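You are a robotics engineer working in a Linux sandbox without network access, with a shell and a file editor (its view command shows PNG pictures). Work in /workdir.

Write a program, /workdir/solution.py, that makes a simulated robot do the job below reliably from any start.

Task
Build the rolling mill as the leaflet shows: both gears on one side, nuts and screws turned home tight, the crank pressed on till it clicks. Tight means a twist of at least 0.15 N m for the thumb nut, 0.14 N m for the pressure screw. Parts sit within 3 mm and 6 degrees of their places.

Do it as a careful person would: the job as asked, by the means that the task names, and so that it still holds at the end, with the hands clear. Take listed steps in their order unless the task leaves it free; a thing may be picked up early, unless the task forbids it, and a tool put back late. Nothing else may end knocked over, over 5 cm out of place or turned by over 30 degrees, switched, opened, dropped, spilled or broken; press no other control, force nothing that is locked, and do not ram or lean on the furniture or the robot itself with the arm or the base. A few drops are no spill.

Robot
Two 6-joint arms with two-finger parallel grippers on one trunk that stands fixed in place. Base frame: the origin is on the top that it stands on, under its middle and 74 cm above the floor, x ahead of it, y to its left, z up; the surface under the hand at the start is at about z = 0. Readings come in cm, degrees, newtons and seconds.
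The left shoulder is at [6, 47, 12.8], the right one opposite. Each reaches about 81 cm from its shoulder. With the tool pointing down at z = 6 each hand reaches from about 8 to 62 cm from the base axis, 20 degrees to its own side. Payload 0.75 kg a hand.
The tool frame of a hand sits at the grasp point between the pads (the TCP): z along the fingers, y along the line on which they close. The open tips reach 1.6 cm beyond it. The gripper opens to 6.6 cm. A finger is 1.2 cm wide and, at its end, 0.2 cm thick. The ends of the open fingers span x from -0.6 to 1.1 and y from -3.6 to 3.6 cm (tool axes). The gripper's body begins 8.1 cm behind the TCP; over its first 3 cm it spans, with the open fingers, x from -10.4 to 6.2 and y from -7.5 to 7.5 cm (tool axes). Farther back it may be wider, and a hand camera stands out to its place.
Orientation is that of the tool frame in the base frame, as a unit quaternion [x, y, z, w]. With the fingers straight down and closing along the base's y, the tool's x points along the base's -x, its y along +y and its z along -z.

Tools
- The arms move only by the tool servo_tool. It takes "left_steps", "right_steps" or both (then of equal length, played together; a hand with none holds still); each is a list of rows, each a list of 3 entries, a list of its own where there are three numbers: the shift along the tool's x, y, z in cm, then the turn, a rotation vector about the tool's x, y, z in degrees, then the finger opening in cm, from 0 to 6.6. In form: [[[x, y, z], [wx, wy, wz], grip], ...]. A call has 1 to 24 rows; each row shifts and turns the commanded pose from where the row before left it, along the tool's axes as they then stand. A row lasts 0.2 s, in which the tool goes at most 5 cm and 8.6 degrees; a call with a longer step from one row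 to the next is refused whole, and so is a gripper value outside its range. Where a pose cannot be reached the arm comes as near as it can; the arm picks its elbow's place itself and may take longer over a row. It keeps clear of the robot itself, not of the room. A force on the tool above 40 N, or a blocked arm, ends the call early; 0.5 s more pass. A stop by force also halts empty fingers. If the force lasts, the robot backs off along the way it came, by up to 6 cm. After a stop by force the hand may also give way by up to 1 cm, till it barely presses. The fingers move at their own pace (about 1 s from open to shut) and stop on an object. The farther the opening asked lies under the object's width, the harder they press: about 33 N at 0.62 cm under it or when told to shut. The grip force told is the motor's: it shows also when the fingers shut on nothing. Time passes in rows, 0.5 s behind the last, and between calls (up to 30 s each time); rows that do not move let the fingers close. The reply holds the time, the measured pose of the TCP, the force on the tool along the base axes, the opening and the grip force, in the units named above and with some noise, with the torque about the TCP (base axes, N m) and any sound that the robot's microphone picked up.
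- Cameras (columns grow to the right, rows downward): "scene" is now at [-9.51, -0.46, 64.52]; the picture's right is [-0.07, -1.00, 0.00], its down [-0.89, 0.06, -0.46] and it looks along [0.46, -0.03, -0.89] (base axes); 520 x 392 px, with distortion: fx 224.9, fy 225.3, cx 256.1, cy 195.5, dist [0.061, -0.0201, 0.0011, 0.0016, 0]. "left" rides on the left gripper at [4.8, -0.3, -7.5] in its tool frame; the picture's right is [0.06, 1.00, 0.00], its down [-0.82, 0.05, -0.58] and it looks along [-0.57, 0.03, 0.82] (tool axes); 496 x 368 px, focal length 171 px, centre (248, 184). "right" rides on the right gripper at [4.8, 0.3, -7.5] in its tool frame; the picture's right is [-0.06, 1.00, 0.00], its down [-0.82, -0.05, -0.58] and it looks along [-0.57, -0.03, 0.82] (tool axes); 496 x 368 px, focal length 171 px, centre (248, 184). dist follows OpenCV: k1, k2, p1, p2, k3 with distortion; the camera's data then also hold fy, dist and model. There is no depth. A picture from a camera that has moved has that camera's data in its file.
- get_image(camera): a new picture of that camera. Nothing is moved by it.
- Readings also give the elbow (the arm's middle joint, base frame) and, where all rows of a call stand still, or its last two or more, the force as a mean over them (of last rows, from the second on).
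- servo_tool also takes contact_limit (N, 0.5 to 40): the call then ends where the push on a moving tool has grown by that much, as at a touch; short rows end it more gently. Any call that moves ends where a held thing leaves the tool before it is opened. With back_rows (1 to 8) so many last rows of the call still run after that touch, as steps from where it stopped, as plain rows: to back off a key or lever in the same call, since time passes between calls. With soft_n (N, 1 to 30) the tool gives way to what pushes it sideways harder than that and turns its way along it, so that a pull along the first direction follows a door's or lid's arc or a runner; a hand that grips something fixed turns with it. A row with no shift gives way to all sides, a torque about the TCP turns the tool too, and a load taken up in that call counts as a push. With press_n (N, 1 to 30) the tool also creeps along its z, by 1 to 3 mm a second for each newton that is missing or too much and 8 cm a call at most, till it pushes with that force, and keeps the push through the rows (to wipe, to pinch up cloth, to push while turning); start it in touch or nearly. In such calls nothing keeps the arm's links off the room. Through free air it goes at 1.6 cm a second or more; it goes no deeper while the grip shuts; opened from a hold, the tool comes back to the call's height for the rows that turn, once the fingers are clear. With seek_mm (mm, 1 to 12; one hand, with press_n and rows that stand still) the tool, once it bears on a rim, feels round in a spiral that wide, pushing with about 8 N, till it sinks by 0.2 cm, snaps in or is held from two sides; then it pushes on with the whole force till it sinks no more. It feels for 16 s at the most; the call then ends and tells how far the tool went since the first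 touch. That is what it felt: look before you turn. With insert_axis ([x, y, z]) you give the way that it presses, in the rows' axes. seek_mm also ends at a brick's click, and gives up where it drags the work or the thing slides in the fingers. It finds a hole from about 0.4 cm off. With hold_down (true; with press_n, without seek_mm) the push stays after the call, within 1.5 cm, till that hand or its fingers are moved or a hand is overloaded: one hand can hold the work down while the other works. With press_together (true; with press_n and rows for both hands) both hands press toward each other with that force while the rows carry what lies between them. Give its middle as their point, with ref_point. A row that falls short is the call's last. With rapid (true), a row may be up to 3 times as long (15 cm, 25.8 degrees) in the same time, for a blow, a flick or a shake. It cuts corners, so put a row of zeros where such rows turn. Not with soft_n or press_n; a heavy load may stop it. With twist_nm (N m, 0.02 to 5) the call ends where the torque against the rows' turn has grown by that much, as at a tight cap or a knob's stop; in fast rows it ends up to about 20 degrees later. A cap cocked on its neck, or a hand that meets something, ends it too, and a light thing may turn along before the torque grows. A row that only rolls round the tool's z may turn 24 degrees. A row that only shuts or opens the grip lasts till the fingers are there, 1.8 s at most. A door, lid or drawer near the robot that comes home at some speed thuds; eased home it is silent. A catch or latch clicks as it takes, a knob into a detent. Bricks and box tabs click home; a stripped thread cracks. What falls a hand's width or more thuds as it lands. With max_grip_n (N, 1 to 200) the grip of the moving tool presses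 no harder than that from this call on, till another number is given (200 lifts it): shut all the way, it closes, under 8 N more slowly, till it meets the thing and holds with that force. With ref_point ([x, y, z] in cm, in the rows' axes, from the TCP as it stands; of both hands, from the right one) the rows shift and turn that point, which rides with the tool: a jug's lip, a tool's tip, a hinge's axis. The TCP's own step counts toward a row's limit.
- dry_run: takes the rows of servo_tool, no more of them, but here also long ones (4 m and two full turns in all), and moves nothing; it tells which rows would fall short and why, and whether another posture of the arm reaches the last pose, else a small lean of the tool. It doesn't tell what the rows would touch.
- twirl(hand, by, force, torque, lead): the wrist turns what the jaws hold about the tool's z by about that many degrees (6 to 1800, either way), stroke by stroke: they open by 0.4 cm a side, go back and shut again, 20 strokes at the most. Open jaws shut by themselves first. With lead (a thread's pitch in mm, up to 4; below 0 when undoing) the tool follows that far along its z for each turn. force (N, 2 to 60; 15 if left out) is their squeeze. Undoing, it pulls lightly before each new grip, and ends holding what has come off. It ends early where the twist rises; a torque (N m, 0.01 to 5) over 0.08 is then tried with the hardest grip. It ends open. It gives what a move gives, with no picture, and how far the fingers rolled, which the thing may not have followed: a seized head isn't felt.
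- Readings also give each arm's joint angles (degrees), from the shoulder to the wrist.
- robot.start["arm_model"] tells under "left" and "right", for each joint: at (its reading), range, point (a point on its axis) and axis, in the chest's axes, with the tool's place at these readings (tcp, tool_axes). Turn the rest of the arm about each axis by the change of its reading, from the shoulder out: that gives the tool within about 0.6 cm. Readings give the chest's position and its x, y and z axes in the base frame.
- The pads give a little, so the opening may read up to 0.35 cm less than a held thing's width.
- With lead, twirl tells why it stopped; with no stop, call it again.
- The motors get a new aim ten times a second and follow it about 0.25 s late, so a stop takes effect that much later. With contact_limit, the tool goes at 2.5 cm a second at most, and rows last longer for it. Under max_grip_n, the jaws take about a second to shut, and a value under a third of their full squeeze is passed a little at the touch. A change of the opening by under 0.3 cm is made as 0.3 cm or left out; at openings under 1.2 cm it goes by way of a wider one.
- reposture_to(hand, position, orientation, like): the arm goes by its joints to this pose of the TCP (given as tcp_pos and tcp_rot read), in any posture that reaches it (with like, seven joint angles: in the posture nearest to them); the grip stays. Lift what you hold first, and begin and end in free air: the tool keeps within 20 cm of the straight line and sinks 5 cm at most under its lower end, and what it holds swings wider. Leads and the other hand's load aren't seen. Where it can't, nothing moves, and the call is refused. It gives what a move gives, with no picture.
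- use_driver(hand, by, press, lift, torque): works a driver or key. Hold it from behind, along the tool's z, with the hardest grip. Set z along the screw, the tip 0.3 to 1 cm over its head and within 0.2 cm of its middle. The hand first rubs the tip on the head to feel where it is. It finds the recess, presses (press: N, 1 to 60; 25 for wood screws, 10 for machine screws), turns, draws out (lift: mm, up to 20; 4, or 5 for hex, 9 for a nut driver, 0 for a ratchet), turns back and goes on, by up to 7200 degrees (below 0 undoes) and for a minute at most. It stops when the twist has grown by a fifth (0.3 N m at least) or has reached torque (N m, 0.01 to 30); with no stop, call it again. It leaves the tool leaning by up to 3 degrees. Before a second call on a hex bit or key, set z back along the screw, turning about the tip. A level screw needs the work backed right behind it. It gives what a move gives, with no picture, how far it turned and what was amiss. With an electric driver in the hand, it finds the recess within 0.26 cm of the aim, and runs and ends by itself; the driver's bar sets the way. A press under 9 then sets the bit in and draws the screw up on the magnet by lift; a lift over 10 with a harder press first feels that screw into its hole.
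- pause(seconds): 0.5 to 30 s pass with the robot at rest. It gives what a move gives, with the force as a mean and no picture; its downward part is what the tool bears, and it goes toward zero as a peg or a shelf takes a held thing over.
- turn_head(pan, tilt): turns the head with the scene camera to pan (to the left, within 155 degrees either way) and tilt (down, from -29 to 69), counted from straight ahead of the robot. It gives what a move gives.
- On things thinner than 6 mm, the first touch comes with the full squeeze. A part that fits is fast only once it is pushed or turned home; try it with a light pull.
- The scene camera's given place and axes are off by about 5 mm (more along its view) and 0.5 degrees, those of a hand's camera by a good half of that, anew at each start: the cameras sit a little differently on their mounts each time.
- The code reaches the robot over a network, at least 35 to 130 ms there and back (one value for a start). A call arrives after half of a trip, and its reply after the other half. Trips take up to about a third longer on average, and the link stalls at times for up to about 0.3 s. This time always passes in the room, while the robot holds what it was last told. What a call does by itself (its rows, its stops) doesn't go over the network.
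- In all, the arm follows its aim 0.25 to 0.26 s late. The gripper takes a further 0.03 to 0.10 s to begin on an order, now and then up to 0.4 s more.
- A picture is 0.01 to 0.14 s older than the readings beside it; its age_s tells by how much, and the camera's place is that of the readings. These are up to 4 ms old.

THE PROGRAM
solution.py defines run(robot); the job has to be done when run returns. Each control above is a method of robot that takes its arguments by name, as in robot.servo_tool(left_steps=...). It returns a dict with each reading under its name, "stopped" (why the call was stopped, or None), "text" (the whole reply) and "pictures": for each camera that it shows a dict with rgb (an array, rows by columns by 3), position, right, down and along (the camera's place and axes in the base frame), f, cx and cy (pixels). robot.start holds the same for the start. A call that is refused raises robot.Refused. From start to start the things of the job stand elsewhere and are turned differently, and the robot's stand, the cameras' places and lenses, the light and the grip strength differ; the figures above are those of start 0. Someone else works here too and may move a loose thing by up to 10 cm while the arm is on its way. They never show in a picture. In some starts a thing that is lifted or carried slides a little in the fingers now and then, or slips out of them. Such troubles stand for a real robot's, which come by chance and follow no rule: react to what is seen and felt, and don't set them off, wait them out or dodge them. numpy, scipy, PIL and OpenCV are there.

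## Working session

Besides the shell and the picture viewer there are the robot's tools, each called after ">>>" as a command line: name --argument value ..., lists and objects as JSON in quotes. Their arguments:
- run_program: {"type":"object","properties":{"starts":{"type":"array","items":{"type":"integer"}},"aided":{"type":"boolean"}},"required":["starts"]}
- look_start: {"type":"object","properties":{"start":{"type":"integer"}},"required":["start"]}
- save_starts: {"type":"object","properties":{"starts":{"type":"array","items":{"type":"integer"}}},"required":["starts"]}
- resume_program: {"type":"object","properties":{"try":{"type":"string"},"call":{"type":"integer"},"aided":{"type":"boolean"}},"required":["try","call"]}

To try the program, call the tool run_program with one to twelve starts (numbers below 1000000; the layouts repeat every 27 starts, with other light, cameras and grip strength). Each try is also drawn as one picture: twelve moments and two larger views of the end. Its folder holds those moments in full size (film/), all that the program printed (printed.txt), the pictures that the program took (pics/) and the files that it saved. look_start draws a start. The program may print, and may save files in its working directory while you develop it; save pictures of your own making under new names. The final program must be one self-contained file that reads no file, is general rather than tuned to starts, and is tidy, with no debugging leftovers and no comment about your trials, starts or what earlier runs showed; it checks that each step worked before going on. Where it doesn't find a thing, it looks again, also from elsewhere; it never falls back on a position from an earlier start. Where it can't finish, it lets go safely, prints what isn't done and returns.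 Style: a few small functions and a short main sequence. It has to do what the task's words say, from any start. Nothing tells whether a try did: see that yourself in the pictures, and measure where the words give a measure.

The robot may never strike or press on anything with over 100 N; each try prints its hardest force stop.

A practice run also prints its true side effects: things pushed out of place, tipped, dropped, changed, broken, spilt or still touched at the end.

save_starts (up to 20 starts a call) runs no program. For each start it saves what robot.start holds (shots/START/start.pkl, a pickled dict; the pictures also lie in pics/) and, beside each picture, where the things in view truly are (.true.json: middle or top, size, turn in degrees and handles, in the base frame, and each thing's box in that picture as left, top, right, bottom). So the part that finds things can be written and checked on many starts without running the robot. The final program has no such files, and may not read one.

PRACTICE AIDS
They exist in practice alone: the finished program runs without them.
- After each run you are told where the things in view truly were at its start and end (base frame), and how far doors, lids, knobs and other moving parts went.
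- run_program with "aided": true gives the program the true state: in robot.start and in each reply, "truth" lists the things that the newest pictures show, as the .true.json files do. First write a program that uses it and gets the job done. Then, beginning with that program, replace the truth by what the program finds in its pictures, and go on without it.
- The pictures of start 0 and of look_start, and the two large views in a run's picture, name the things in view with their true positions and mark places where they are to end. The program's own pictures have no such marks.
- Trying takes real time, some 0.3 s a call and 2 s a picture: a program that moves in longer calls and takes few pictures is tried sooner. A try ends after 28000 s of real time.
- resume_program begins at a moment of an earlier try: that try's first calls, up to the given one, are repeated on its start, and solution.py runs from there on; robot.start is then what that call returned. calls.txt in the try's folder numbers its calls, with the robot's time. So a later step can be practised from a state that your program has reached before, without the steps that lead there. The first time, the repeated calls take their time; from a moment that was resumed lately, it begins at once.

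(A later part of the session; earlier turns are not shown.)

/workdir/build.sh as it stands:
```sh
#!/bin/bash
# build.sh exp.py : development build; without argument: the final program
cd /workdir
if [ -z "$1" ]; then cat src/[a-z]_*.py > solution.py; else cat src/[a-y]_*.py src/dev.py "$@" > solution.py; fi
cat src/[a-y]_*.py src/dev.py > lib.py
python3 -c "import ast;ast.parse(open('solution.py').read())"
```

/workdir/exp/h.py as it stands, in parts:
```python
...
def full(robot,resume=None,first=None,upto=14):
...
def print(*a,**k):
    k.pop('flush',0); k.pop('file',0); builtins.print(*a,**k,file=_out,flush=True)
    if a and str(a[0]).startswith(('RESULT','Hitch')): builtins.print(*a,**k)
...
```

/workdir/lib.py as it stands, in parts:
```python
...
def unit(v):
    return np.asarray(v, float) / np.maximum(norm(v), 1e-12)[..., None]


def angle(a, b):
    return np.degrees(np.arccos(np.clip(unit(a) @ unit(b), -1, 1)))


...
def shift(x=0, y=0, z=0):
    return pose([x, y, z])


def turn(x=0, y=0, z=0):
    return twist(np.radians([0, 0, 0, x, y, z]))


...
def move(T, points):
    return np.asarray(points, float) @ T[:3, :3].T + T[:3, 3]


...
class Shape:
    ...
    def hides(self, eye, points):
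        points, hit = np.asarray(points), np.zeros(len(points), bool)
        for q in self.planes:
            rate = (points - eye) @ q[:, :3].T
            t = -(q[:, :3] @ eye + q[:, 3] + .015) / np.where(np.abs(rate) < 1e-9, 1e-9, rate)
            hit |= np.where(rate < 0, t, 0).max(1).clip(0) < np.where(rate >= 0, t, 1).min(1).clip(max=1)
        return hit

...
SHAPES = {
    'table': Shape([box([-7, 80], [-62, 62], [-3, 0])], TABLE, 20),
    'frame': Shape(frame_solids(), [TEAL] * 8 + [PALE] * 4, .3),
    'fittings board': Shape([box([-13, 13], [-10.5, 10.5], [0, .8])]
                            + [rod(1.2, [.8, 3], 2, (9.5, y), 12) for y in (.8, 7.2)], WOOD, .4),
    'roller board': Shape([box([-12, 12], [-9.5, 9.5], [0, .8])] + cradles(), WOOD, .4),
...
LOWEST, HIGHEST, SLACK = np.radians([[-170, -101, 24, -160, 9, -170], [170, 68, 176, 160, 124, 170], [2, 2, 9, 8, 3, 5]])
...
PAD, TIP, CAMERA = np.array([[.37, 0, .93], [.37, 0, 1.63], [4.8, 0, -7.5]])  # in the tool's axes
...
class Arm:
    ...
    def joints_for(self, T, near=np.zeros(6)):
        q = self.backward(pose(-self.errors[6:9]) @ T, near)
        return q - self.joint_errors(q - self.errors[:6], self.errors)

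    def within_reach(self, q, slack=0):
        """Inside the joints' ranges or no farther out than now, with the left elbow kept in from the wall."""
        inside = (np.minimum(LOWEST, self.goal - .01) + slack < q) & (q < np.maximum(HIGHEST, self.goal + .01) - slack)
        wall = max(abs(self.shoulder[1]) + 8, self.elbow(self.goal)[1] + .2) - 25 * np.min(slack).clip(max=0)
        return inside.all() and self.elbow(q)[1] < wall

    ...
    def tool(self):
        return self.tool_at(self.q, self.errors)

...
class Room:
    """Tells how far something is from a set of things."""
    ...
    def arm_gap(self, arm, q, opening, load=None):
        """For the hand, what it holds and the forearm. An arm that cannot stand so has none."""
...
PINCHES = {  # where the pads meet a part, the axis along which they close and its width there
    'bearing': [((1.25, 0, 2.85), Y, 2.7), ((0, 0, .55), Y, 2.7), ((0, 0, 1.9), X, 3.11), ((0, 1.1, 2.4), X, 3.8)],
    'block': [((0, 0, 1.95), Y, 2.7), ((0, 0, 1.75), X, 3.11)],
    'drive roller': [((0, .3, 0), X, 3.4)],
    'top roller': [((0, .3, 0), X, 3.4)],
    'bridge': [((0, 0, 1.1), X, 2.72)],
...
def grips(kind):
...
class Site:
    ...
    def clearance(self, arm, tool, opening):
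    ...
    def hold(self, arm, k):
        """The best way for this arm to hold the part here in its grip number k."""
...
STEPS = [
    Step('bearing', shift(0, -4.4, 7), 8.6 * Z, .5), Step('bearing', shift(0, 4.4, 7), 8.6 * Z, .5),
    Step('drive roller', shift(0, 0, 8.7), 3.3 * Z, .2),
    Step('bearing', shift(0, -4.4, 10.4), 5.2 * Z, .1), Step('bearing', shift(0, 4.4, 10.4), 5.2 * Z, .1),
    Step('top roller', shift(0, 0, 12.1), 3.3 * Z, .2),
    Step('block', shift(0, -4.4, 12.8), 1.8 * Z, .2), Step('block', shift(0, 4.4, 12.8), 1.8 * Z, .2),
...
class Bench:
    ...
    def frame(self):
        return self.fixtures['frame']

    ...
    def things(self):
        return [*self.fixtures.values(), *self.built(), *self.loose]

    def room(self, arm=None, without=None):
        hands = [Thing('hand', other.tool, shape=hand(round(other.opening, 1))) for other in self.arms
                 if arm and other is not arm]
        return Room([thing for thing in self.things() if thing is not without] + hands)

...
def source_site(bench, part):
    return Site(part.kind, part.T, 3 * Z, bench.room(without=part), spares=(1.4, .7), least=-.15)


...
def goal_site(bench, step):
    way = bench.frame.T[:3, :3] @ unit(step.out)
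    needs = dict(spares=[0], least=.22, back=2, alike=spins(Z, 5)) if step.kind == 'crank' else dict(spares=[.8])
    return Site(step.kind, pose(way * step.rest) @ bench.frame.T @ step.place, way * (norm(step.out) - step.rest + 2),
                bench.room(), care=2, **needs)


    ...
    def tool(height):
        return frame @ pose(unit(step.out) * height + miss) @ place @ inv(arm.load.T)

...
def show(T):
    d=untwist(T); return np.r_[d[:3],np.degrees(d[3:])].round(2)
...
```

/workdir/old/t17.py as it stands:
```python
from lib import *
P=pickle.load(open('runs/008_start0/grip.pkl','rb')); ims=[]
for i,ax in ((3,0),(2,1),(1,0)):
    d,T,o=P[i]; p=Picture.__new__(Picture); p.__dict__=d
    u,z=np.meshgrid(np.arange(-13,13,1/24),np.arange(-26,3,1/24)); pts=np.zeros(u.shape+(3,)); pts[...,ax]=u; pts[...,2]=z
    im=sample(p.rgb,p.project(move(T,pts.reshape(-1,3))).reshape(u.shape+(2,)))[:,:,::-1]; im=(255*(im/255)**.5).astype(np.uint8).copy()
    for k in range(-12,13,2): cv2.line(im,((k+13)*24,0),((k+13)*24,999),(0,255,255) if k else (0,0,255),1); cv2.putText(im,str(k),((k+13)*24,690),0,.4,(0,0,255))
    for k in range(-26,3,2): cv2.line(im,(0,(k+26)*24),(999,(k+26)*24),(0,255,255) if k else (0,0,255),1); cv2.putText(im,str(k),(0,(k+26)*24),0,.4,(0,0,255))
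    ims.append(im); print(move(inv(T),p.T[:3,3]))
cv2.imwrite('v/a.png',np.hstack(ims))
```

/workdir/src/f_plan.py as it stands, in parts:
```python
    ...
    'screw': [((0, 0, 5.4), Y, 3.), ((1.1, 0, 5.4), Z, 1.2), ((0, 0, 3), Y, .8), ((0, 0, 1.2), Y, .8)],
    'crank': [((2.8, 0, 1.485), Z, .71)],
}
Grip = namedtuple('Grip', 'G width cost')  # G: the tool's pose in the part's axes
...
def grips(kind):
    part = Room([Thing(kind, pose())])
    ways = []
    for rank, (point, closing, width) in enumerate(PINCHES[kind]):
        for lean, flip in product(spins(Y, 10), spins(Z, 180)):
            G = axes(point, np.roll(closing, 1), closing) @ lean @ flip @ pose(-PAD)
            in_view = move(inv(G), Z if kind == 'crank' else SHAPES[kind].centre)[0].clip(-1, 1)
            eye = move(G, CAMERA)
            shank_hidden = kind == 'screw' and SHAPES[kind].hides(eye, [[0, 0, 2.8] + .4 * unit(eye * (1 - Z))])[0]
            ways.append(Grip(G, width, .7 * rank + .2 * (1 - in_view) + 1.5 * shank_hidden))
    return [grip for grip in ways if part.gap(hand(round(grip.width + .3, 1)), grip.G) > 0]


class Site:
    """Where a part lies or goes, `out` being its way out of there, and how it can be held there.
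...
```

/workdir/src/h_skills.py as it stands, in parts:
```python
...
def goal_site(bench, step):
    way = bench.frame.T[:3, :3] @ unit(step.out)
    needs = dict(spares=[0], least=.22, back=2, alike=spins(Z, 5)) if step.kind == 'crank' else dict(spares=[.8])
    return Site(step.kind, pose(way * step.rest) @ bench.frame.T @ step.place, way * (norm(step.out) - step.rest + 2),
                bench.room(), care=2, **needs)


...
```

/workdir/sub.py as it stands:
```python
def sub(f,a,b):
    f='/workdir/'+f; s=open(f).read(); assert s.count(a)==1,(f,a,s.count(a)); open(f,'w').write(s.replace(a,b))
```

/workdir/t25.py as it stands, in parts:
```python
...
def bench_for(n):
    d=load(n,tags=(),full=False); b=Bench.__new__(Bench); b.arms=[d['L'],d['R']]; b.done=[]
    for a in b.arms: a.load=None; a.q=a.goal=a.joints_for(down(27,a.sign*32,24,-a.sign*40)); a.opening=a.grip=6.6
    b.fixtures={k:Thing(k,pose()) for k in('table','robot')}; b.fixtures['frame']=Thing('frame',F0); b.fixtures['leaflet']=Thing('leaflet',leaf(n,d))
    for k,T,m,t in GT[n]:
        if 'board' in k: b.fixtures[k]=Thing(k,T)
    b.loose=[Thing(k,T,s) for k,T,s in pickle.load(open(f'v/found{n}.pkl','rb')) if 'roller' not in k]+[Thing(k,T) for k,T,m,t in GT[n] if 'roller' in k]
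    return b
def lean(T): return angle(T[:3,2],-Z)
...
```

```bash
cd /workdir && cat src/dev.py exp/h.py exp/full.py exp/e19.py; cat t28.py; cat vw.py; cat mon.sh
```

```text
# ================================================================ development helpers
import pickle, time, os
np.set_printoptions(suppress=True, linewidth=200, precision=2)
def show(T):
    d=untwist(T); return np.r_[d[:3],np.degrees(d[3:])].round(2)
def draw(pic,items=(),scale=3,crop=None,gamma=0.7,others=()):
    im=(255*(pic.rgb[:,:,::-1]/255.)**gamma).astype(np.uint8); im=cv2.resize(im,None,fx=scale,fy=scale,interpolation=cv2.INTER_CUBIC); U=[]
    for i,(shape,T) in enumerate(items):
        shape=SHAPES[shape] if isinstance(shape,str) else shape
        _,uv,n,rim=pic.outline(shape,T,others); U.append(uv)
        for u in uv: cv2.circle(im,tuple(np.round(((u+.5)*scale-.5)*16).astype(int)),10,[(0,0,255),(0,255,0),(255,0,255),(255,255,0)][i%4],-1,cv2.LINE_AA,4)
    if crop is True:
        U=U[0]; lo,hi=(U.min(0),U.max(0)) if len(U) else (np.zeros(2),np.ones(2)*50)
        crop=np.r_[lo-20,hi+20].clip(0)
    if crop is not None:
        c=(np.array(crop)*scale).astype(int); im=im[c[1]:c[3],c[0]:c[2]]
    return cv2.rotate(im,cv2.ROTATE_180) if not pic.dist.any() else im
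def tile(ims,out,cols=4,size=400,tall=None):
    R=[]; tall=tall or size
    for im in ims:
        s=min(size/im.shape[1],tall/im.shape[0]); x=cv2.resize(im,None,fx=s,fy=s,interpolation=cv2.INTER_AREA)[:tall,:size]; t=np.zeros((tall,size,3),np.uint8); t[:x.shape[0],:x.shape[1]]=x; R.append(t)
    while len(R)%cols: R.append(np.zeros((tall,size,3),np.uint8))
    cv2.imwrite(out,np.vstack([np.hstack(R[i:i+cols]) for i in range(0,len(R),cols)]))
def save_arms(name,*arms,**extra):
    pickle.dump(([{k:v for k,v in a.__dict__.items() if k not in('robot','reply')} for a in arms],extra),open(name,'wb'))
def load_arms(name,robot):
    states,extra=pickle.load(open(name,'rb')); arms=[]
    for s in states:
        a=Arm.__new__(Arm); a.__dict__.update(s); a.robot=robot; arms.append(a)
    return arms,extra
class Counter:
    def __init__(s,robot): s.r=robot; s.n=0; s.start=robot.start; s.Refused=robot.Refused; s.truth=robot.start.get('truth')
    def __getattr__(s,name):
        f=getattr(s.r,name)
        def g(**k):
            s.n+=1; r=f(**k)
            if r.get('truth'): s.truth=r['truth']
            return r
        return g
def said(r):
    return ' | '.join(l for l in r['text'].split('\n') if not l.startswith(('left_','right_','chest','head pan','t:')) and 'joints allow' not in l)[:600]
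F0=shift(17.5,2,0)
def save_bench(name,b,**extra):
    th=lambda t:t and (t.kind,t.T,t.score)
    arms=[{k:(th(v) if k=='load' else v) for k,v in a.__dict__.items() if k not in('robot','reply')} for a in b.arms]
    rest={k:v for k,v in b.__dict__.items() if k not in('robot','arms','fixtures','loose','done')}
    pickle.dump(dict(arms=arms,fixtures=[th(t) for t in b.fixtures.values()],loose=[th(t) for t in b.loose],done=len(b.done),rest=rest,extra=extra),open(name,'wb'))
def load_bench(name,robot=None):
    s=pickle.load(open(name,'rb')); b=Bench.__new__(Bench); b.robot=robot; b.arms=[]
    for d in s['arms']:
        a=Arm.__new__(Arm); a.__dict__.update(d); a.robot=robot; a.load=a.load and Thing(*a.load); b.arms.append(a)
        if robot: a.note(robot.start)
    b.fixtures={t[0]:Thing(*t) for t in s['fixtures']}; b.loose=[Thing(*t) for t in s['loose']]; b.done=STEPS[:s['done']]; b.__dict__.update(s['rest']); b.extra=s['extra']
    b.__dict__.setdefault('last_seen',{})
    for a in b.arms: a.last_seen=b.last_seen
    return b
# ---- harness: logging wrappers
LOG=[]; STATE={}
def now(): return f"[{STATE['robot'].n} t{STATE['robot'].t:.0f} cpu{time.process_time():.0f}]"
class Spy(Counter):
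    t=0
    def __getattr__(s,name):
        f=getattr(s.r,name)
        def g(**k):
            s.n+=1; r=f(**k); s.t=r.get('t',s.t)
            if r.get('truth'): s.truth=r['truth']
            x=said(r) if name!='get_image' else ''
            if r.get('stopped') or any(w in x for w in('sound','heard','short','click','thud','crack','snap')): print('   !',now(),name,r.get('stopped'),x[:330])
            return r
        return g
def wrap(owner,name,before=None,after=None):
    f=owner[name] if isinstance(owner,dict) else getattr(owner,name)
    def g(*a,**k):
        if before: before(*a,**k)
        try: r=f(*a,**k)
        except Trouble as e: print('   TROUBLE in',name,now(),e); raise
        if after: after(r,*a,**k)
        return r
    if isinstance(owner,dict): owner[name]=g
    else: setattr(owner,name,g)
G_=globals()
NAMES={'bearing':'bronze bearing','block':'pressure block','bridge':'mill bridge','nut':'thumb nut','screw':'pressure screw','crank':'mill crank','frame':'mill frame'}
def true_near(c,kind):
    L=STATE['robot'].truth or []; L=L['things'] if isinstance(L,dict) else L
    return min((t for t in L if t['name']==NAMES.get(kind,kind)),key=lambda t:norm(t['centre']-c),default=None)
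def lean_(T): return angle(T[:3,2],-Z)
def note(items,tag): LOG[-1].setdefault('items',[]).extend([(k,np.array(T)) for k,T in items]); LOG[-1]['tag']=tag
def logpic(p,a):
    LOG.append(dict(n=STATE['robot'].n,side=a.side,jpg=cv2.imencode('.jpg',p.rgb,[1,97,cv2.IMWRITE_JPEG_SAMPLING_FACTOR,cv2.IMWRITE_JPEG_SAMPLING_FACTOR_444])[1],T=p.T,tool=p.tool,q=p.q,f=p.f,c=p.c,opening=a.opening,wood=a.wood,mount=a.mount,tag='',truth=STATE['robot'].truth,step=len(STATE['bench'].done) if 'bench' in STATE else -1))
wrap(Arm,'look',after=logpic)
wrap(Arm,'aim_at',after=lambda r,a,T,*x:print('   aimed',now(),a.offset(T)))
wrap(Bench,'overview',after=lambda r,b:print('overview',now(),*[f'{k} {show(t.T)[[0,1,5]]} {t.score:.2f}' for k,t in b.fixtures.items() if k in FIXTURES]))
wrap(Bench,'calibrate',after=lambda r,b,a:print('calibrated',now(),a.side,len(a.sightings),np.degrees(a.errors[:6]).round(1),a.errors[6:9]))
wrap(Bench,'survey',after=lambda r,b,p:print('survey',now(),*[f'{t.kind[:3]}{t.centre.round(1)}{t.score:.2f}' for t in b.loose]))
def _ex(r,b,a,t): print('  examined',now(),a.side,t.kind,t.centre,'up',t.T[2,:3],round(t.score,2),len(r)); note([(t.kind,t.T)],'examine')
wrap(Bench,'examine',after=_ex)
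def _pk(b,c,t,p): print('  pick',now(),c.arm.side,t.kind,'lean %.0f>%.0f cost %.1f'%(lean_(c.start.T@c.grip.G),lean_(c.end.T@c.grip.G),c.cost),'to',c.end.T[:3,3])
wrap(G_,'pick',before=_pk,after=lambda r,b,c,t,p:print('   picked',now(),c.arm.opening,'vs plan',show(c.grip.G@c.arm.load.T)))
def _ml0(a,p): STATE['G']=a.load.T.copy()
def _ml1(r,a,p):
    d=show(inv(STATE['G'])@a.load.T); note([(a.load.kind,p.tool@a.load.T)],'load')
    T=p.tool@a.load.T; t=true_near(move(T,a.load.shape.centre),a.load.kind)
    print('   load',now(),'moved',d,'est',move(T,a.load.shape.centre),'tilt %.1f'%angle(T[:3,2],Z),*(['TRUE',t['centre'],t['tilt'],t['yaw']] if t else []))
wrap(G_,'measure_load',_ml0,_ml1)
def _sg(r,b,a,st,p):
    r=r[1]; STATE['F']=r; STATE['step']=st; note([('bridged frame' if st.kind in ('nut','screw','crank') else 'frame',r)],'sight')
    if a.load or r is b.frame.T: print('   sight',now(),'top',show(inv(F0@shift(z=15))@r@shift(z=15)),*(['FRAME MOVED',show(b.frame.T)] if r is b.frame.T else []))
wrap(G_,'sight',after=_sg)
wrap(G_,'let_go',before=lambda a,*x,**k:print('   let go',now(),a.load and show(inv(STATE.get('F',F0))@a.tool@a.load.T),a.reply[a.side+'_force']))
def _ho(r,b,st,S):
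    T=STATE['best']; t=true_near(move(T,SHAPES[st.kind].centre),st.kind); note([(st.kind,T)],'seat')
    print('   seat',now(),st.kind,len(S),'h%.2f c%.2f'%r,t and (t['centre'],t['yaw'],t['tilt']))
wrap(G_,'best_pose',after=lambda r,*a,**k:STATE.update(best=r[0]))
wrap(G_,'seat',after=_ho)
wrap(G_,'snug',after=lambda r,b,a,st:print('   snug',now(),round(r,3),a.reply[a.side+'_grip_force']))
wrap(G_,'clear_out',before=lambda b,p:print('  clear out',now(),p.kind,p.centre))
wrap(G_,'close_in',after=lambda r,a,T:print('   closed',now(),r,'lean %.0f'%lean_(T),'off',a.offset(T)))
wrap(G_,'set_aside',before=lambda b,a:print('  set aside',now(),a.side))
VERDICT=[]
def judge(r,b,st):
    fr=true_near(F0[:3,3],'frame'); F=shift(*fr['centre'][:2])@turn(z=(fr['yaw']+180)%180-90) if fr else F0
    c=move(F@st.place,SHAPES[st.kind].centre); t=true_near(c,st.kind); d=norm(t['centre']-c) if t else 99
    ok=d<(1.6 if st.kind=='crank' else 1. if st.kind in KNOBS else .5); print('   JUDGE %.2f'%d,r,'' if ok==r else 'WRONG')
    if ok!=r: VERDICT.append('(WRONG)')
wrap(G_,'inspect',after=judge)
_go=Arm.go
def go_(a,*p,**k):
    r=_go(a,*p,**k)
    if STATE.get('press') and k.get('learn')==0: 
        t=None
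        if a.load and STATE.get('watch'): a.look(); t=true_near(a.tool[:3,3],'crank')
        print('     press',now(),a.side,show(inv(STATE['bench'].frame.T)@a.tool@a.load.T) if a.load else move(inv(STATE['bench'].frame.T)@a.tool,TIP),a.reply[a.side+'_force'],a.opening,*([t['centre'],t['yaw'],t['tilt']] if t else []))
    elif STATE.get('inserting') and k.get('learn')==0 and a.load:
        F=inv(STATE['F']@pose(STATE['step'].place[:3,3])); print('     push',now(),(F@p[-1]@a.load.T)[:3,3],(F@a.tool@a.load.T)[:3,3],a.reply[a.side+'_force'])
    return r
Arm.go=go_
wrap(G_,'insert',before=lambda *a:STATE.update(inserting=1),after=lambda *a:STATE.update(inserting=0))
wrap(G_,'fetch',before=lambda *a:STATE.update(inserting=0))
wrap(G_,'set_fingertips',after=lambda r,b,a,*x:STATE.update(press=1))
def _as(r,b,again,k):
    st=STEPS[k]; STATE['press']=0
    f=true_near(F0[:3,3],'frame'); F=shift(*f['centre'][:2])@turn(z=(f['yaw']+180)%180-90) if f else F0
    c=move(F@st.place,SHAPES[st.kind].centre); t=true_near(c,st.kind); d=norm(t['centre']-c) if t else 99
    if k==13 and t: d=np.hypot(np.hypot(*(t['centre']-move(F,(0,0,8.65)))[::2])-3,t['centre'][1]-c[1]+.1)
    VERDICT.append(f"{st.kind[:2]}{'' if d<.35 else '!%.1f'%d}"); print('   TRUE',t and t['centre'],'off %.2f'%d,'frame',f and (f['centre'],f['yaw'],f['tilt'])); checkpoint(b)
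    if d>.6 and STATE.get('strict',True): raise SystemExit
wrap(G_,'assemble',after=_as)
def _fc(r,b,again): b.robot.pause(seconds=3); b.arms[1].look(); _as(r,b,again,13)
wrap(G_,'fit_crank',after=_fc)
wrap(G_,'prepare',after=lambda r,b,a:checkpoint(b))
def _ch(b):
    if STATE['robot'].n>3: checkpoint(b,'trouble'); VERDICT.append('(h)'); STATE['inserting']=STATE['press']=0
    if VERDICT[-4:]==['(h)']*4: raise SystemExit
wrap(G_,'clear_hands',before=_ch)
def full(robot,resume=None,first=None,upto=14):
    import traceback,resource
    b=start(robot,resume); b.__dict__.setdefault('last_seen',{})
    try:
        if not resume: persist(b,prepare)
        for k in range(len(b.done) if first is None else first,upto): persist(b,assemble,k) if k<13 else persist(b,fit_crank)
        for a in b.arms: b.park(a)
    except SystemExit: pass
    except Trouble as e: print('RESULT gave up',e)
    except Exception: traceback.print_exc(file=sys.stdout); checkpoint(b,'crash')
    finish(); print('RESULT',now(),*VERDICT,resource.getrusage(0).ru_maxrss//1024,'MB')
import sys,builtins
_out=open('log.txt','w')
def print(*a,**k):
    k.pop('flush',0); k.pop('file',0); builtins.print(*a,**k,file=_out,flush=True)
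    if a and str(a[0]).startswith(('RESULT','Hitch')): builtins.print(*a,**k)
def start(robot,resume=None):
    robot=STATE['robot']=Spy(robot)
    if resume:
        b=load_bench('/workdir/runs/'+resume,robot); robot.n=b.extra['n']
    else: b=Bench(robot)
    STATE['bench']=b; return b
def checkpoint(b,name=None):
    n=STATE['robot'].n; save_bench(f'c{n}.pkl',b,n=n); print('== checkpoint',name or len(b.done),now(),flush=True)
def finish(): pickle.dump(LOG,open('log.pkl','wb'))
def run(robot): full(robot)
def run(robot):
    STATE['watch']=1
    full(robot,resume='038_start10/c1018.pkl')
# kinematic dry run of the whole pipeline
from t25 import *
import lib, traceback
DIST=[0]
def follow(a,path,learn=1,**o):
    a.q=a.goal=a.aim=path[-1]; DIST[0]+=len(path)*.2+.6; return True
Arm.follow=follow
def set_grip(a,o,**k): a.grip=float(np.clip(o,0,6.6)); a.opening=a.grip if o else W[0]
W=[2]; Bench.survey=lambda b,p:None; Arm.holds=lambda a,w:True; Arm.set_grip=set_grip; Arm.look=lambda a:None; Arm.check_load=lambda a:None
lib.measure_load=lambda a,p:setattr(a,'opening',a.width) or True; lib.sight=lambda b,a,s,p:(None,b.frame.T); lib.contrast=lambda *a:1; lib.fit=lambda P,s,T,*a,**k:Fit(T,1,1)
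lib.identify=lambda kind,P,spot,T:Thing(kind,T,1)
_pick=lib.pick
def pick_(b,c,t,p):
    LINE.append(f'{c.arm.side[0].upper()}{lean(c.start.T@c.grip.G):.0f}>{lean(c.end.T@c.grip.G):.0f}:{c.cost:.1f}'+(f'v{len(p)}' if len(p)<3 else '')); c.arm.opening=c.start.opening; _pick(b,c,t,p)
lib.pick=pick_
_sa=lib.set_aside
def sa_(b,a):
    LINE.append(f'OUT{a.side[0]}{lean(a.tool):.0f}'); k=a.load.kind; _sa(b,a); t=b.loose[-1]; t.T=next(free_places(SHAPES[k],[raised(LOOKS[k].ups[-1])],b.room(without=t),t.centre))
lib.set_aside=sa_
if __name__=='__main__':
  for n in eval(sys.argv[1]):
    b=bench_for(n); b.last_seen={}; LINE=[]; DIST[0]=0
    for a in b.arms: a.last_seen=b.last_seen
    if len(sys.argv)>3: k=int(sys.argv[3]); b.done=STEPS[:k]; b.loose=[t for t in b.loose if t.kind in [s.kind for s in STEPS[k:]]]
    for st in STEPS[len(b.done):int(sys.argv[2]) if len(sys.argv)>2 else 99]:
        t1=time.time(); LINE.append('|'+st.kind[:2])
        try: c=lib.fetch(b,st); lib.insert(b,st,c); let_go(c.arm,c.arm.width+.8)
        except Trouble as e:
            fr=traceback.extract_tb(e.__traceback__); LINE.append(f'FAIL({e}; '+'>'.join(f'{f.name}' for f in fr[1:])+')'); save_bench(f'v/fail{n}_{len(b.done)}.pkl',b)
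            for a in b.arms: a.load=None; a.q=a.goal=a.joints_for(down(27,a.sign*32,24,-a.sign*40))
            if b.missing(st.kind)==0: b.loose.remove(next(t for t in b.loose if t.kind==st.kind))
        b.done.append(st)
        if time.time()-t1>8: LINE.append(f'[{time.time()-t1:.0f}s]')
    print(n,*LINE,int(DIST[0]),flush=True)
from lib import *
import sys
def pics(run):
    L=pickle.load(open(f'/workdir/runs/{run}/log.pkl','rb')); P=[]
    for e in L:
        p=Picture(dict(right=X,down=Y,along=Z,position=[0,0,0],rgb=cv2.imdecode(e['jpg'],1),f=e['f'][0],cx=e['c'][0]+.5,cy=e['c'][1]+.5))
        p.__dict__.update({k:e[k] for k in('T','tool','q','n','side','tag','step','wood','opening','mount')}); p.truth=e.get('truth'); p.items=e.get('items',[])
        cov=p.silhouette(fingers(e['opening']),p.T@inv(e['mount'])); cov[310:]=1
        p.free=cv2.erode(1-cov,np.ones((5,5),np.uint8),borderValue=0); P.append(p)
    return P
def colours(P):
    for p in P: p.read_colours(p.wood)
    return P
if __name__=='__main__':
    P=pics(sys.argv[1]); a,b=map(int,sys.argv[2:4]); mode=sys.argv[4] if len(sys.argv)>4 else 'crop'
    P=[p for p in P if a<=p.n<=b and (p.items or mode!='crop')][:12]; ims=[]
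    for p in P:
        im=draw(p,p.items,4 if mode=='crop' else 2,True if mode=='crop' else None).copy(); s=im.shape[1]/400; cv2.putText(im,f'{p.n} {p.side} {p.tag}',(5,int(20*s)),0,.6*s,(255,255,255),max(1,int(s))); ims.append(im)
    tile(ims,'/workdir/v/a.png',min(4 if mode=='crop' else 3,len(ims)),*((380,) if mode=='crop' else (496,368))); print([p.n for p in P])
while true; do echo $(date +%T) $(free -m | sed -n 2p) $(ps aux | grep -c "[p]ython") $(uptime | sed 's/.*load/load/'); sleep 30; done
```

```bash
cd /workdir && cat > ed.py <<'E'
from sub import sub
sub('src/f_plan.py',"""    'crank': [((2.8, 0, 1.485), Z, .71)],""","""    'crank': [((2.8, 0, 1.485), Z, .71), ((3.2, 0, 1.485), Z, .71)],""")
sub('src/f_plan.py',"""            eye = move(G, CAMERA)
            shank_hidden = kind == 'screw' and SHAPES[kind].hides(eye, [[0, 0, 2.8] + .4 * unit(eye * (1 - Z))])[0]
            ways.append(Grip(G, width, .7 * rank + .2 * (1 - in_view) + 1.5 * shank_hidden))
""","""            eye = move(G, CAMERA)
            shank_hidden = kind == 'screw' and SHAPES[kind].hides(eye, [[0, 0, 2.8] + .4 * unit(eye * (1 - Z))])[0]
            if kind != 'crank':
                ways.append(Grip(G, width, .7 * rank + .2 * (1 - in_view) + 1.5 * shank_hidden))
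            elif in_view > 0:  # the hub has to be on the camera's side
                ways.append(Grip(G, width, .1 * rank))
""")
sub('src/h_skills.py',"least=.22, back=2","least=.05, back=2")
E
python3 ed.py && ./build.sh exp/h.py exp/e19.py && export OMP_NUM_THREADS=1 OPENBLAS_NUM_THREADS=1 && (timeout 550 python3 t28.py "range(0,27,2)" 99 13 > v/o1.txt & timeout 550 python3 t28.py "range(1,27,2)" 99 13 > v/o2.txt; wait; cat v/o1.txt v/o2.txt)
```

```text
0 |cr R20>35:3.4 [10s] 34
2 |cr R10>35:3.6 35
4 |cr R19>35:3.3 36
6 |cr R20>30:3.4 35
8 |cr R19>35:3.3 [10s] 34
10 |cr R20>35:3.3 35
12 |cr R18>35:3.3 34
14 |cr R1>0:20.1 R0>0:20.0 R0>0:20.0 R0>0:20.0 R0>0:20.0 R0>0:20.0 FAIL(no hand can bring the crank to its place; fetch) [30s] 168
16 |cr R20>35:3.3 34
18 |cr R20>30:3.4 37
20 |cr R20>35:3.3 33
22 |cr R20>35:3.3 33
24 |cr R19>35:3.3 34
26 |cr R20>35:3.3 35
1 |cr R20>35:3.4 [9s] 34
3 |cr R10>35:4.0 33
5 |cr R19>35:3.3 34
7 |cr R19>35:3.3 33
9 |cr R20>35:3.3 34
11 |cr R20>30:3.4 36
13 |cr R20>35:3.4 35
15 |cr R20>35:3.3 34
17 |cr R20>35:3.3 34
19 |cr R19>35:3.3 34
21 |cr R20>35:3.4 34
23 |cr R20>35:3.3 34
25 |cr R20>35:3.3 33
```

```bash
cd /workdir && cat t48.py; cat t25.py; cat > t51.py <<'E'
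from t25 import *
for n in eval(sys.argv[1]):
    b=bench_for(n); b.done=STEPS[:13]; b.loose=[t for t in b.loose if t.kind=='crank']
    g=goal_site(b,STEPS[-1]); c=b.loose[0]; print(n,'crank',c.centre,c.T[:3,:3].round(2).tolist(),'leaflet',show(b.fixtures['leaflet'].T))
    s=source_site(b,c)
    for k,gr in enumerate(grips('crank')):
        for a in b.arms:
            h=g.hold(a,k)
            if h.cost<99:
                T=h.T@gr.G
                print(k,a.side,'pinch',move(gr.G,PAD),'z',gr.G[:3,2],'cost %.1f'%h.cost,'arm dir',h.T[:3,0],'tool z',T[:3,2],'gap %.2f'%g.clearance(a,T,.71),'src %.1f'%s.hold(a,k).cost)
E
export OMP_NUM_THREADS=1 OPENBLAS_NUM_THREADS=1; python3 t51.py "[14,6,18,0]"
```

```text
from t25 import *
import lib
for n in (6,14,18,22,'r18'):
  b=bench_for(n) if n!='r18' else load_bench('runs/038_start18/c1258.pkl'); b.done=STEPS[:13]; b.loose=[]; a=b.arms[1]; room=b.room(); print(n,show(b.fixtures['leaflet'].T))
  for x in (2.8,3.2):
    lib.PINCHES['crank']=[((x,0,1.485),Z,.71)]; grips.cache_clear(); rows=[]
    for g in grips('crank'):
        if move(inv(g.G),Z)[0]>0:
          for sp in range(0,360,5):
            T=b.frame.T@STEPS[13].place@turn(z=sp); tool=T@g.G; q=a.joints_for(tool)
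            if lean(tool)<70 and a.within_reach(q,SLACK):
                gap=room.arm_gap(a,q,.7)
                if gap>0: rows.append((float(round(gap,2)),round(lean(tool)),round(np.degrees(np.arctan2(T[2,0],T[0,0]))),round(angle(g.G[:3,2],X)),float(round(Room([b.fixtures['leaflet']]).arm_gap(a,q,.7),1))))
    print('  ',x,*[max([t for t in rows if t[1]==L],default='') for L in range(25,66,5)])
# offline planning test
from t17 import *
import lib
def bench_for(n):
    d=load(n,tags=(),full=False); b=Bench.__new__(Bench); b.arms=[d['L'],d['R']]; b.done=[]
    for a in b.arms: a.load=None; a.q=a.goal=a.joints_for(down(27,a.sign*32,24,-a.sign*40)); a.opening=a.grip=6.6
    b.fixtures={k:Thing(k,pose()) for k in('table','robot')}; b.fixtures['frame']=Thing('frame',F0); b.fixtures['leaflet']=Thing('leaflet',leaf(n,d))
    for k,T,m,t in GT[n]:
        if 'board' in k: b.fixtures[k]=Thing(k,T)
    b.loose=[Thing(k,T,s) for k,T,s in pickle.load(open(f'v/found{n}.pkl','rb')) if 'roller' not in k]+[Thing(k,T) for k,T,m,t in GT[n] if 'roller' in k]
    return b
def lean(T): return angle(T[:3,2],-Z)
def jump(b,a,T):
    w=plan_way(a,b.room(a),T,a.grip,a.load); a.q=a.goal=a.joints_for(T); return len(w)
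if __name__=='__main__':
  for n in eval(sys.argv[1]):
    b=bench_for(n); o=[]; t0=time.time()
    for st in STEPS:
        parts=[t for t in b.loose if t.kind==st.kind]; s=st.kind[:2]; t1=time.time()
        try:
            for i in range(4):
                part,c,direct=choose(b,st,parts); b.loose.remove(part); a=c.arm
                s+=f' {a.side[0].upper()}{lean(c.start.T@c.grip.G):.0f}>{lean(c.end.T@c.grip.G):.0f}:{c.cost:.1f}'
                if direct: break
                parts=[Thing(st.kind,c.end.T)]; b.loose+=parts; s+=f'@{c.end.T[0,3]:.0f},{c.end.T[1,3]:.0f}'
        except Trouble as e: s+=' FAIL'
        b.done.append(st); o.append(s+(f' [{time.time()-t1:.0f}s]' if time.time()-t1>5 else ''))
    print(n,' | '.join(o),flush=True)
14 crank [ 21.44 -29.28   2.04] [[1.0, -0.0, 0.0], [0.0, -0.03, -1.0], [0.0, 1.0, -0.03]] leaflet [ 44.4  10.8   0.    0.    0.  -13. ]
20 right pinch [3.2  0.   1.49] z [-0.34  0.94  0.  ] cost 3.0 arm dir [-0.98 -0.   -0.17] tool z [ 0.5  -0.   -0.87] gap 0.10 src inf
6 crank [ 21.51 -29.08   2.01] [[0.99, 0.0, 0.11], [0.11, -0.01, -0.99], [0.0, 1.0, -0.01]] leaflet [ 44.7  10.1   0.    0.    0.  -11. ]
20 right pinch [3.2  0.   1.49] z [-0.34  0.94  0.  ] cost 3.0 arm dir [-0.98 -0.   -0.17] tool z [ 0.5  -0.   -0.87] gap 0.10 src inf
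21 right pinch [3.2  0.   1.49] z [-0.34 -0.94  0.  ] cost 3.0 arm dir [ 0.98 -0.   -0.17] tool z [-0.5  -0.   -0.87] gap 0.10 src 0.4
18 crank [ 21.45 -29.29   2.08] [[1.0, -0.01, 0.0], [0.0, -0.02, -1.0], [0.01, 1.0, -0.02]] leaflet [ 46.6   6.6   0.    0.    0.  -15. ]
7 right pinch [2.8  0.   1.49] z [-0.5  -0.87  0.  ] cost 3.5 arm dir [ 1.   -0.   -0.09] tool z [-0.57 -0.   -0.82] gap 0.08 src 0.7
20 right pinch [3.2  0.   1.49] z [-0.34  0.94  0.  ] cost 3.0 arm dir [-0.98 -0.   -0.17] tool z [ 0.5  -0.   -0.87] gap 0.10 src inf
21 right pinch [3.2  0.   1.49] z [-0.34 -0.94  0.  ] cost 3.0 arm dir [ 0.98 -0.   -0.17] tool z [-0.5  -0.   -0.87] gap 0.10 src 0.4
22 right pinch [3.2  0.   1.49] z [-0.17 -0.98  0.  ] cost 3.7 arm dir [ 0.91 -0.   -0.42] tool z [-0.57 -0.   -0.82] gap 0.08 src 0.2
0 crank [ 21.48 -29.25   1.98] [[1.0, 0.0, -0.0], [-0.0, -0.02, -1.0], [-0.0, 1.0, -0.02]] leaflet [46.7 14.4  0.   0.   0.  14. ]
7 right pinch [2.8  0.   1.49] z [-0.5  -0.87  0.  ] cost 3.5 arm dir [ 0.98 -0.   -0.17] tool z [-0.64 -0.   -0.77] gap 0.22 src 0.9
8 right pinch [2.8  0.   1.49] z [-0.34 -0.94  0.  ] cost 3.8 arm dir [ 0.94 -0.   -0.34] tool z [-0.64 -0.   -0.77] gap 0.15 src 0.4
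9 right pinch [2.8  0.   1.49] z [-0.17 -0.98  0.  ] cost 4.7 arm dir [ 0.82 -0.   -0.57] tool z [-0.71 -0.   -0.71] gap 0.12 src 0.1
10 right pinch [2.8  0.   1.49] z [-0. -1.  0.] cost 6.7 arm dir [ 0.57 -0.   -0.82] tool z [-0.82 -0.   -0.57] gap 0.09 src 0.1
20 right pinch [3.2  0.   1.49] z [-0.34  0.94  0.  ] cost 3.0 arm dir [-0.98 -0.   -0.17] tool z [ 0.5  -0.   -0.87] gap 0.10 src inf
21 right pinch [3.2  0.   1.49] z [-0.34 -0.94  0.  ] cost 2.9 arm dir [ 0.97 -0.   -0.26] tool z [-0.57 -0.   -0.82] gap 0.24 src 0.5
22 right pinch [3.2  0.   1.49] z [-0.17 -0.98  0.  ] cost 3.4 arm dir [ 0.91 -0.   -0.42] tool z [-0.57 -0.   -0.82] gap 0.14 src 0.2
23 right pinch [3.2  0.   1.49] z [-0. -1.  0.] cost 4.2 arm dir [ 0.77 -0.   -0.64] tool z [-0.64 -0.   -0.77] gap 0.10 src 0.2
```

```bash
cd /workdir && cat > t52.py <<'E'
from t25 import *
import lib
for n in (14,6):
  b=bench_for(n); b.done=STEPS[:13]; c=[t for t in b.loose if t.kind=='crank'][0]; b.loose=[]; a=b.arms[1]; room=b.room(); print(n,show(b.fixtures['leaflet'].T))
  R1=Room([t for t in b.things() if t.kind!='leaflet']); R2=Room([b.fixtures['leaflet']])
  for x in (2.8,3.2,3.5,3.8):
    lib.PINCHES['crank']=[((x,0,1.485),Z,.71)]; grips.cache_clear(); rows=[]
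    for g in grips('crank'):
        if g.G[1,2]<0:
          for sp in range(0,360,5):
            T=b.frame.T@STEPS[13].place@turn(z=sp); tool=T@g.G; q=a.joints_for(tool)
            if lean(tool)<50 and a.within_reach(q,SLACK):
                gap=R1.arm_gap(a,q,.7)
                if gap>0: rows.append((float(round(gap,2)),round(lean(tool)),round(np.degrees(np.arctan2(T[2,0],T[0,0]))),round(angle(g.G[:3,2],X)),float(round(R2.arm_gap(a,q,.7),1)),float(round(R2.arm_gap(a,a.joints_for(tool@shift(z=-2)),.7),1))))
    print('  ',x,*[max([t for t in rows if t[1]==L],default='') for L in range(10,50,5)])
E
export OMP_NUM_THREADS=1 OPENBLAS_NUM_THREADS=1; python3 t52.py
```

```text
14 [ 44.4  10.8   0.    0.    0.  -13. ]
   2.8      (0.04, 35, -5, 120, -0.1, -0.1) (0.18, 40, -10, 120, -0.1, -0.1) (0.27, 45, -15, 120, -0.1, -0.1)
   3.2     (0.1, 30, -10, 110, 0.0, -0.0) (0.18, 35, -15, 110, -0.1, -0.1) (0.28, 40, -20, 110, -0.1, -0.1) (0.36, 45, -25, 110, -0.0, -0.1)
   3.5    (0.11, 25, -5, 110, 0.8, 0.9) (0.25, 30, -10, 110, -0.1, -0.1) (0.36, 35, -15, 110, -0.1, -0.1) (0.41, 40, -20, 110, -0.1, -0.1) (0.5, 45, -25, 110, -0.1, -0.0)
   3.8    (0.06, 25, -25, 90, 0.2, 0.3) (0.18, 30, -30, 90, -0.1, -0.1) (0.19, 35, -35, 90, -0.0, -0.1) (0.24, 40, -40, 90, -0.1, -0.1) (0.27, 45, -45, 90, -0.1, -0.1)
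6 [ 44.7  10.1   0.    0.    0.  -11. ]
   2.8      (0.04, 35, -5, 120, 0.3, 0.0) (0.18, 40, -10, 120, -0.1, -0.1) (0.27, 45, -15, 120, -0.1, -0.0)
   3.2     (0.1, 30, -10, 110, 1.0, 1.0) (0.18, 35, -15, 110, -0.1, -0.1) (0.28, 40, -20, 110, -0.1, -0.1) (0.37, 45, -25, 110, -0.1, -0.1)
   3.5    (0.11, 25, -5, 110, 1.7, 1.9) (0.25, 30, -10, 110, 0.7, 0.7) (0.36, 35, -15, 110, -0.1, -0.1) (0.41, 40, -20, 110, -0.1, -0.1) (0.5, 45, -25, 110, -0.1, -0.1)
   3.8    (0.06, 25, -25, 90, 1.2, 1.3) (0.18, 30, -30, 90, 0.2, 0.2) (0.19, 35, -35, 90, -0.1, -0.1) (0.24, 40, -40, 90, -0.1, -0.1) (0.27, 45, -45, 90, -0.1, -0.1)
```

```bash
cd /workdir && cat > ed.py <<'E'
from sub import sub
sub('src/f_plan.py',"""    'crank': [((2.8, 0, 1.485), Z, .71), ((3.2, 0, 1.485), Z, .71)],""","""    'crank': [((x, 0, 1.485), Z, .71) for x in (2.8, 3.2, 3.5)],""")
E
python3 ed.py; cat > exp/e23.py <<'E'
def run(robot):
    STATE['watch']=1
    PINCHES['crank']=PINCHES['crank'][2:]
    full(robot,resume='038_start10/c1018.pkl')
E
./build.sh exp/h.py exp/e23.py; export OMP_NUM_THREADS=1 OPENBLAS_NUM_THREADS=1; python3 t28.py "[14,6,18,22,0]" 99 13
```

```text
14 |cr R20>25:3.1 [9s] 34
6 |cr R20>30:2.9 35
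18 |cr R20>30:2.8 36
22 |cr R20>30:2.9 33
0 |cr R20>30:2.9 34
```

>>> resume_program --try "038_start10" --call 1018 --aided true

```text
start 10: the program ran to its end; ended at 1952 s after 66 calls; force stops 0; side effects: none; picture: runs/045_start10/film.png
truly, at the start (base frame, cm): bronze bearing middle [0.7, -14.9, 2.5], turned -136.0 degrees; bronze bearing middle [5.1, -23.2, 2.5], turned -148.0 degrees; bronze bearing middle [3.5, -31.1, 2.5], turned -92.0 degrees; bronze bearing middle [9.1, -10.6, 1.3], turned 98.0 degrees; pressure block middle [10.5, -24.5, 1.9], turned -92.0 degrees; pressure block middle [11.6, -30.2, 1.9], turned 30.0 degrees; drive roller middle [3.9, 25.4, 2.9], turned -54.0 degrees; top roller middle [10.3, 26.6, 2.9], turned -59.0 degrees; mill bridge middle [19.3, 26.2, 1.7], turned -88.0 degrees; thumb nut middle [13.0, -19.8, 1.5], turned -105.0 degrees; pressure screw middle [23.0, -17.7, 3.8], turned 88.0 degrees; thumb nut middle [16.7, -22.7, 1.5], turned 88.0 degrees; pressure screw middle [37.5, -27.6, 1.5], turned -88.0 degrees; mill crank middle [20.0, -31.1, 2.0], turned -2.0 degrees; fittings board middle [13.2, -24.6, 1.5], turned -92.0 degrees; roller board middle [12.3, 25.9, 1.6], turned -88.0 degrees
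truly, at the end (base frame, cm): bronze bearing middle [17.5, -2.4, 8.7], turned 90.0 degrees; bronze bearing middle [17.5, -2.4, 12.2], turned 90.0 degrees; pressure block middle [17.5, -2.4, 14.0], turned -90.0 degrees; drive roller middle [17.5, 1.6, 8.6], turned -180.0 degrees; top roller middle [17.5, 2.7, 12.0], turned -78.0 degrees; mill bridge middle [17.5, 2.0, 16.5], turned -90.0 degrees; thumb nut middle [14.9, 6.4, 17.7], turned -66.0 degrees; pressure screw middle [17.5, -2.4, 18.1], turned 131.0 degrees; thumb nut middle [20.1, -2.4, 17.7], turned 54.0 degrees; pressure screw middle [17.5, 6.4, 18.1], turned -135.0 degrees; mill crank middle [17.8, -8.0, 5.6], turned 0.0 degrees; fittings board middle [13.2, -24.6, 1.5], turned -92.0 degrees; roller board middle [12.4, 25.9, 1.6], turned -88.0 degrees; rolling mill leaflet middle [44.3, 10.1, 13.3], turned -75.0 degrees; mill frame middle [17.5, 2.0, 8.9], turned -90.0 degrees
RESULT [1084 t1952 cpu6] cr 175 MB
```

```bash
cd /workdir && cat runs/045_start10/log.txt | cut -c1-260
```

```text
  examined [1026 t1886 cpu4] right crank [ 20.01 -30.78   2.01] up [ 0.  1. -0.] 0.7 3
  pick [1026 t1886 cpu4] right crank lean 20>30 cost 2.3 to [17.58 -3.87  8.65]
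   closed [1032 t1896 cpu4] 0.74 lean 20 off [-0.06  0.08  0.04]
   load [1035 t1898 cpu4] moved [ 0.01  0.04 -0.05  0.06 -0.07 -0.2 ] est [ 19.88 -30.9    5.86] tilt 89.9 TRUE [19.9, -31.2, 5.8] 90 -2.0
   picked [1035 t1898 cpu4] 0.74 vs plan [ 0.08 -0.01 -0.05  0.06 -0.07  0.05]
   load [1038 t1902 cpu4] moved [ 0.    0.02  0.    0.15  0.09 -0.17] est [20.59 -9.84  8.17] tilt 89.8 TRUE [20.5, -10.2, 8.0] 90 0.0
   sight [1038 t1902 cpu5] top [ 0.09  0.41  0.06  0.08 -0.07 -0.21]
   aimed [1040 t1907 cpu5] [ 0.   -0.03  0.  ]
     push [1041 t1908 cpu5] [ 0.   -1.35 -0.  ] [-0.02 -1.4  -0.07] [-3.3, -7.2, -1.3]
     push [1042 t1909 cpu5] [ 0.  -0.7 -0. ] [-0.04 -0.73 -0.02] [-4.3, -6.8, -0.7]
     push [1043 t1910 cpu5] [ 0. -0. -0.] [-0.03 -0.14 -0.02] [-4.8, -8.5, -0.8]
     press [1047 t1918 cpu6] left [-0.    8.28  8.52] [-1.4, 2.1, -2.7] 0.0
     press [1048 t1919 cpu6] left [-0.06  8.06  8.79] [-2.2, 3.5, -1.4] 0.0
     press [1049 t1920 cpu6] left [-0.08  7.9   8.79] [-2.3, 5.0, -1.6] 0.0
     press [1050 t1921 cpu6] left [-0.08  7.9   8.56] [-2.6, 8.5, -0.7] 0.0
     press [1051 t1922 cpu6] left [-0.05  7.9   8.57] [-1.0, 10.2, -0.7] 0.0
     press [1052 t1922 cpu6] left [-0.02  7.89  8.44] [-3.1, 10.0, 0.7] 0.0
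     press [1053 t1923 cpu6] left [0.16 7.88 8.37] [-2.5, 13.4, -0.1] 0.0
     press [1054 t1924 cpu6] left [0.21 7.87 8.41] [-1.8, 12.6, -2.7] 0.0
     press [1055 t1925 cpu6] left [0.28 7.79 8.52] [-1.7, 17.2, -0.9] 0.0
     press [1056 t1926 cpu6] left [0.34 7.75 8.56] [-2.2, 17.0, -1.7] 0.0
     press [1058 t1926 cpu6] right [-0.02 -6.42  8.66 89.21  8.12 -7.93] [-4.8, -12.6, 0.7] 0.74 [20.5, -8.0, 8.1] 0.0 90
     press [1060 t1927 cpu6] right [-0.01 -6.43  8.65 88.98  8.33 -8.07] [-6.4, -16.6, 2.1] 0.74 [20.5, -8.0, 8.0] 0.0 90
     press [1062 t1928 cpu6] right [ 0.02 -6.42  8.65 88.87  8.34 -8.05] [-7.0, -18.4, 1.1] 0.74 [20.6, -8.0, 8.0] 1.0 90
     press [1064 t1929 cpu6] right [ 0.04 -6.43  8.64 88.69  8.84 -7.93] [-8.4, -20.6, 1.5] 0.74 [20.6, -8.0, 8.0] 1.0 90
     press [1066 t1930 cpu6] right [ 0.04 -6.4   8.63 88.6   8.94 -7.82] [-8.2, -21.5, 0.4] 0.74 [20.6, -7.9, 8.0] 2.0 90
     press [1068 t1931 cpu6] right [ 0.04 -6.38  8.64 88.32  9.25 -7.49] [-8.4, -24.3, 0.5] 0.74 [20.7, -7.9, 8.0] 2.0 90
   ! [1069 t1932 cpu6] servo_tool None heard: snap
     press [1070 t1932 cpu6] right [ 0.06 -6.27  8.66 88.2  11.39 -9.24] [-9.5, -23.3, 1.6] 0.74 [20.7, -7.8, 7.9] 2.0 90
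     press [1072 t1932 cpu6] right [ 0.03 -6.29  8.67 88.93 11.11 -9.73] [1.3, -3.6, 3.3] 0.74 [20.6, -7.8, 7.9] 2.0 90
     press [1073 t1933 cpu6] left [0.2  7.73 8.78] [2.5, 4.0, 0.0] 0.0
     press [1075 t1934 cpu6] right [  0.01  -6.4    8.68  89.8    9.98 -10.35] [5.7, 9.0, -0.2] 0.74 [20.5, -8.0, 7.9] 0.0 90
     press [1076 t1935 cpu6] left [-0.05  7.95  8.94] [2.5, -6.1, 0.0] 0.0
     press [1077 t1937 cpu6] left [-0.08 10.58  8.97] [1.8, -4.5, -2.4] 0.0
   let go [1077 t1937 cpu6] [  0.02  -6.39   8.63  89.69  10.24 -10.2 ] [5.7, 9.0, -0.2]
     press [1079 t1939 cpu6] right [ 4.23 -7.9   9.01] [-4.8, -6.4, -0.5] 1.52
   TRUE [17.8, -8.0, 5.6] off 0.10 frame ([17.5, 2.0, 8.9], -90.0, 0)
== checkpoint 14 [1082 t1943 cpu6]
RESULT [1084 t1952 cpu6] cr 175 MB
```

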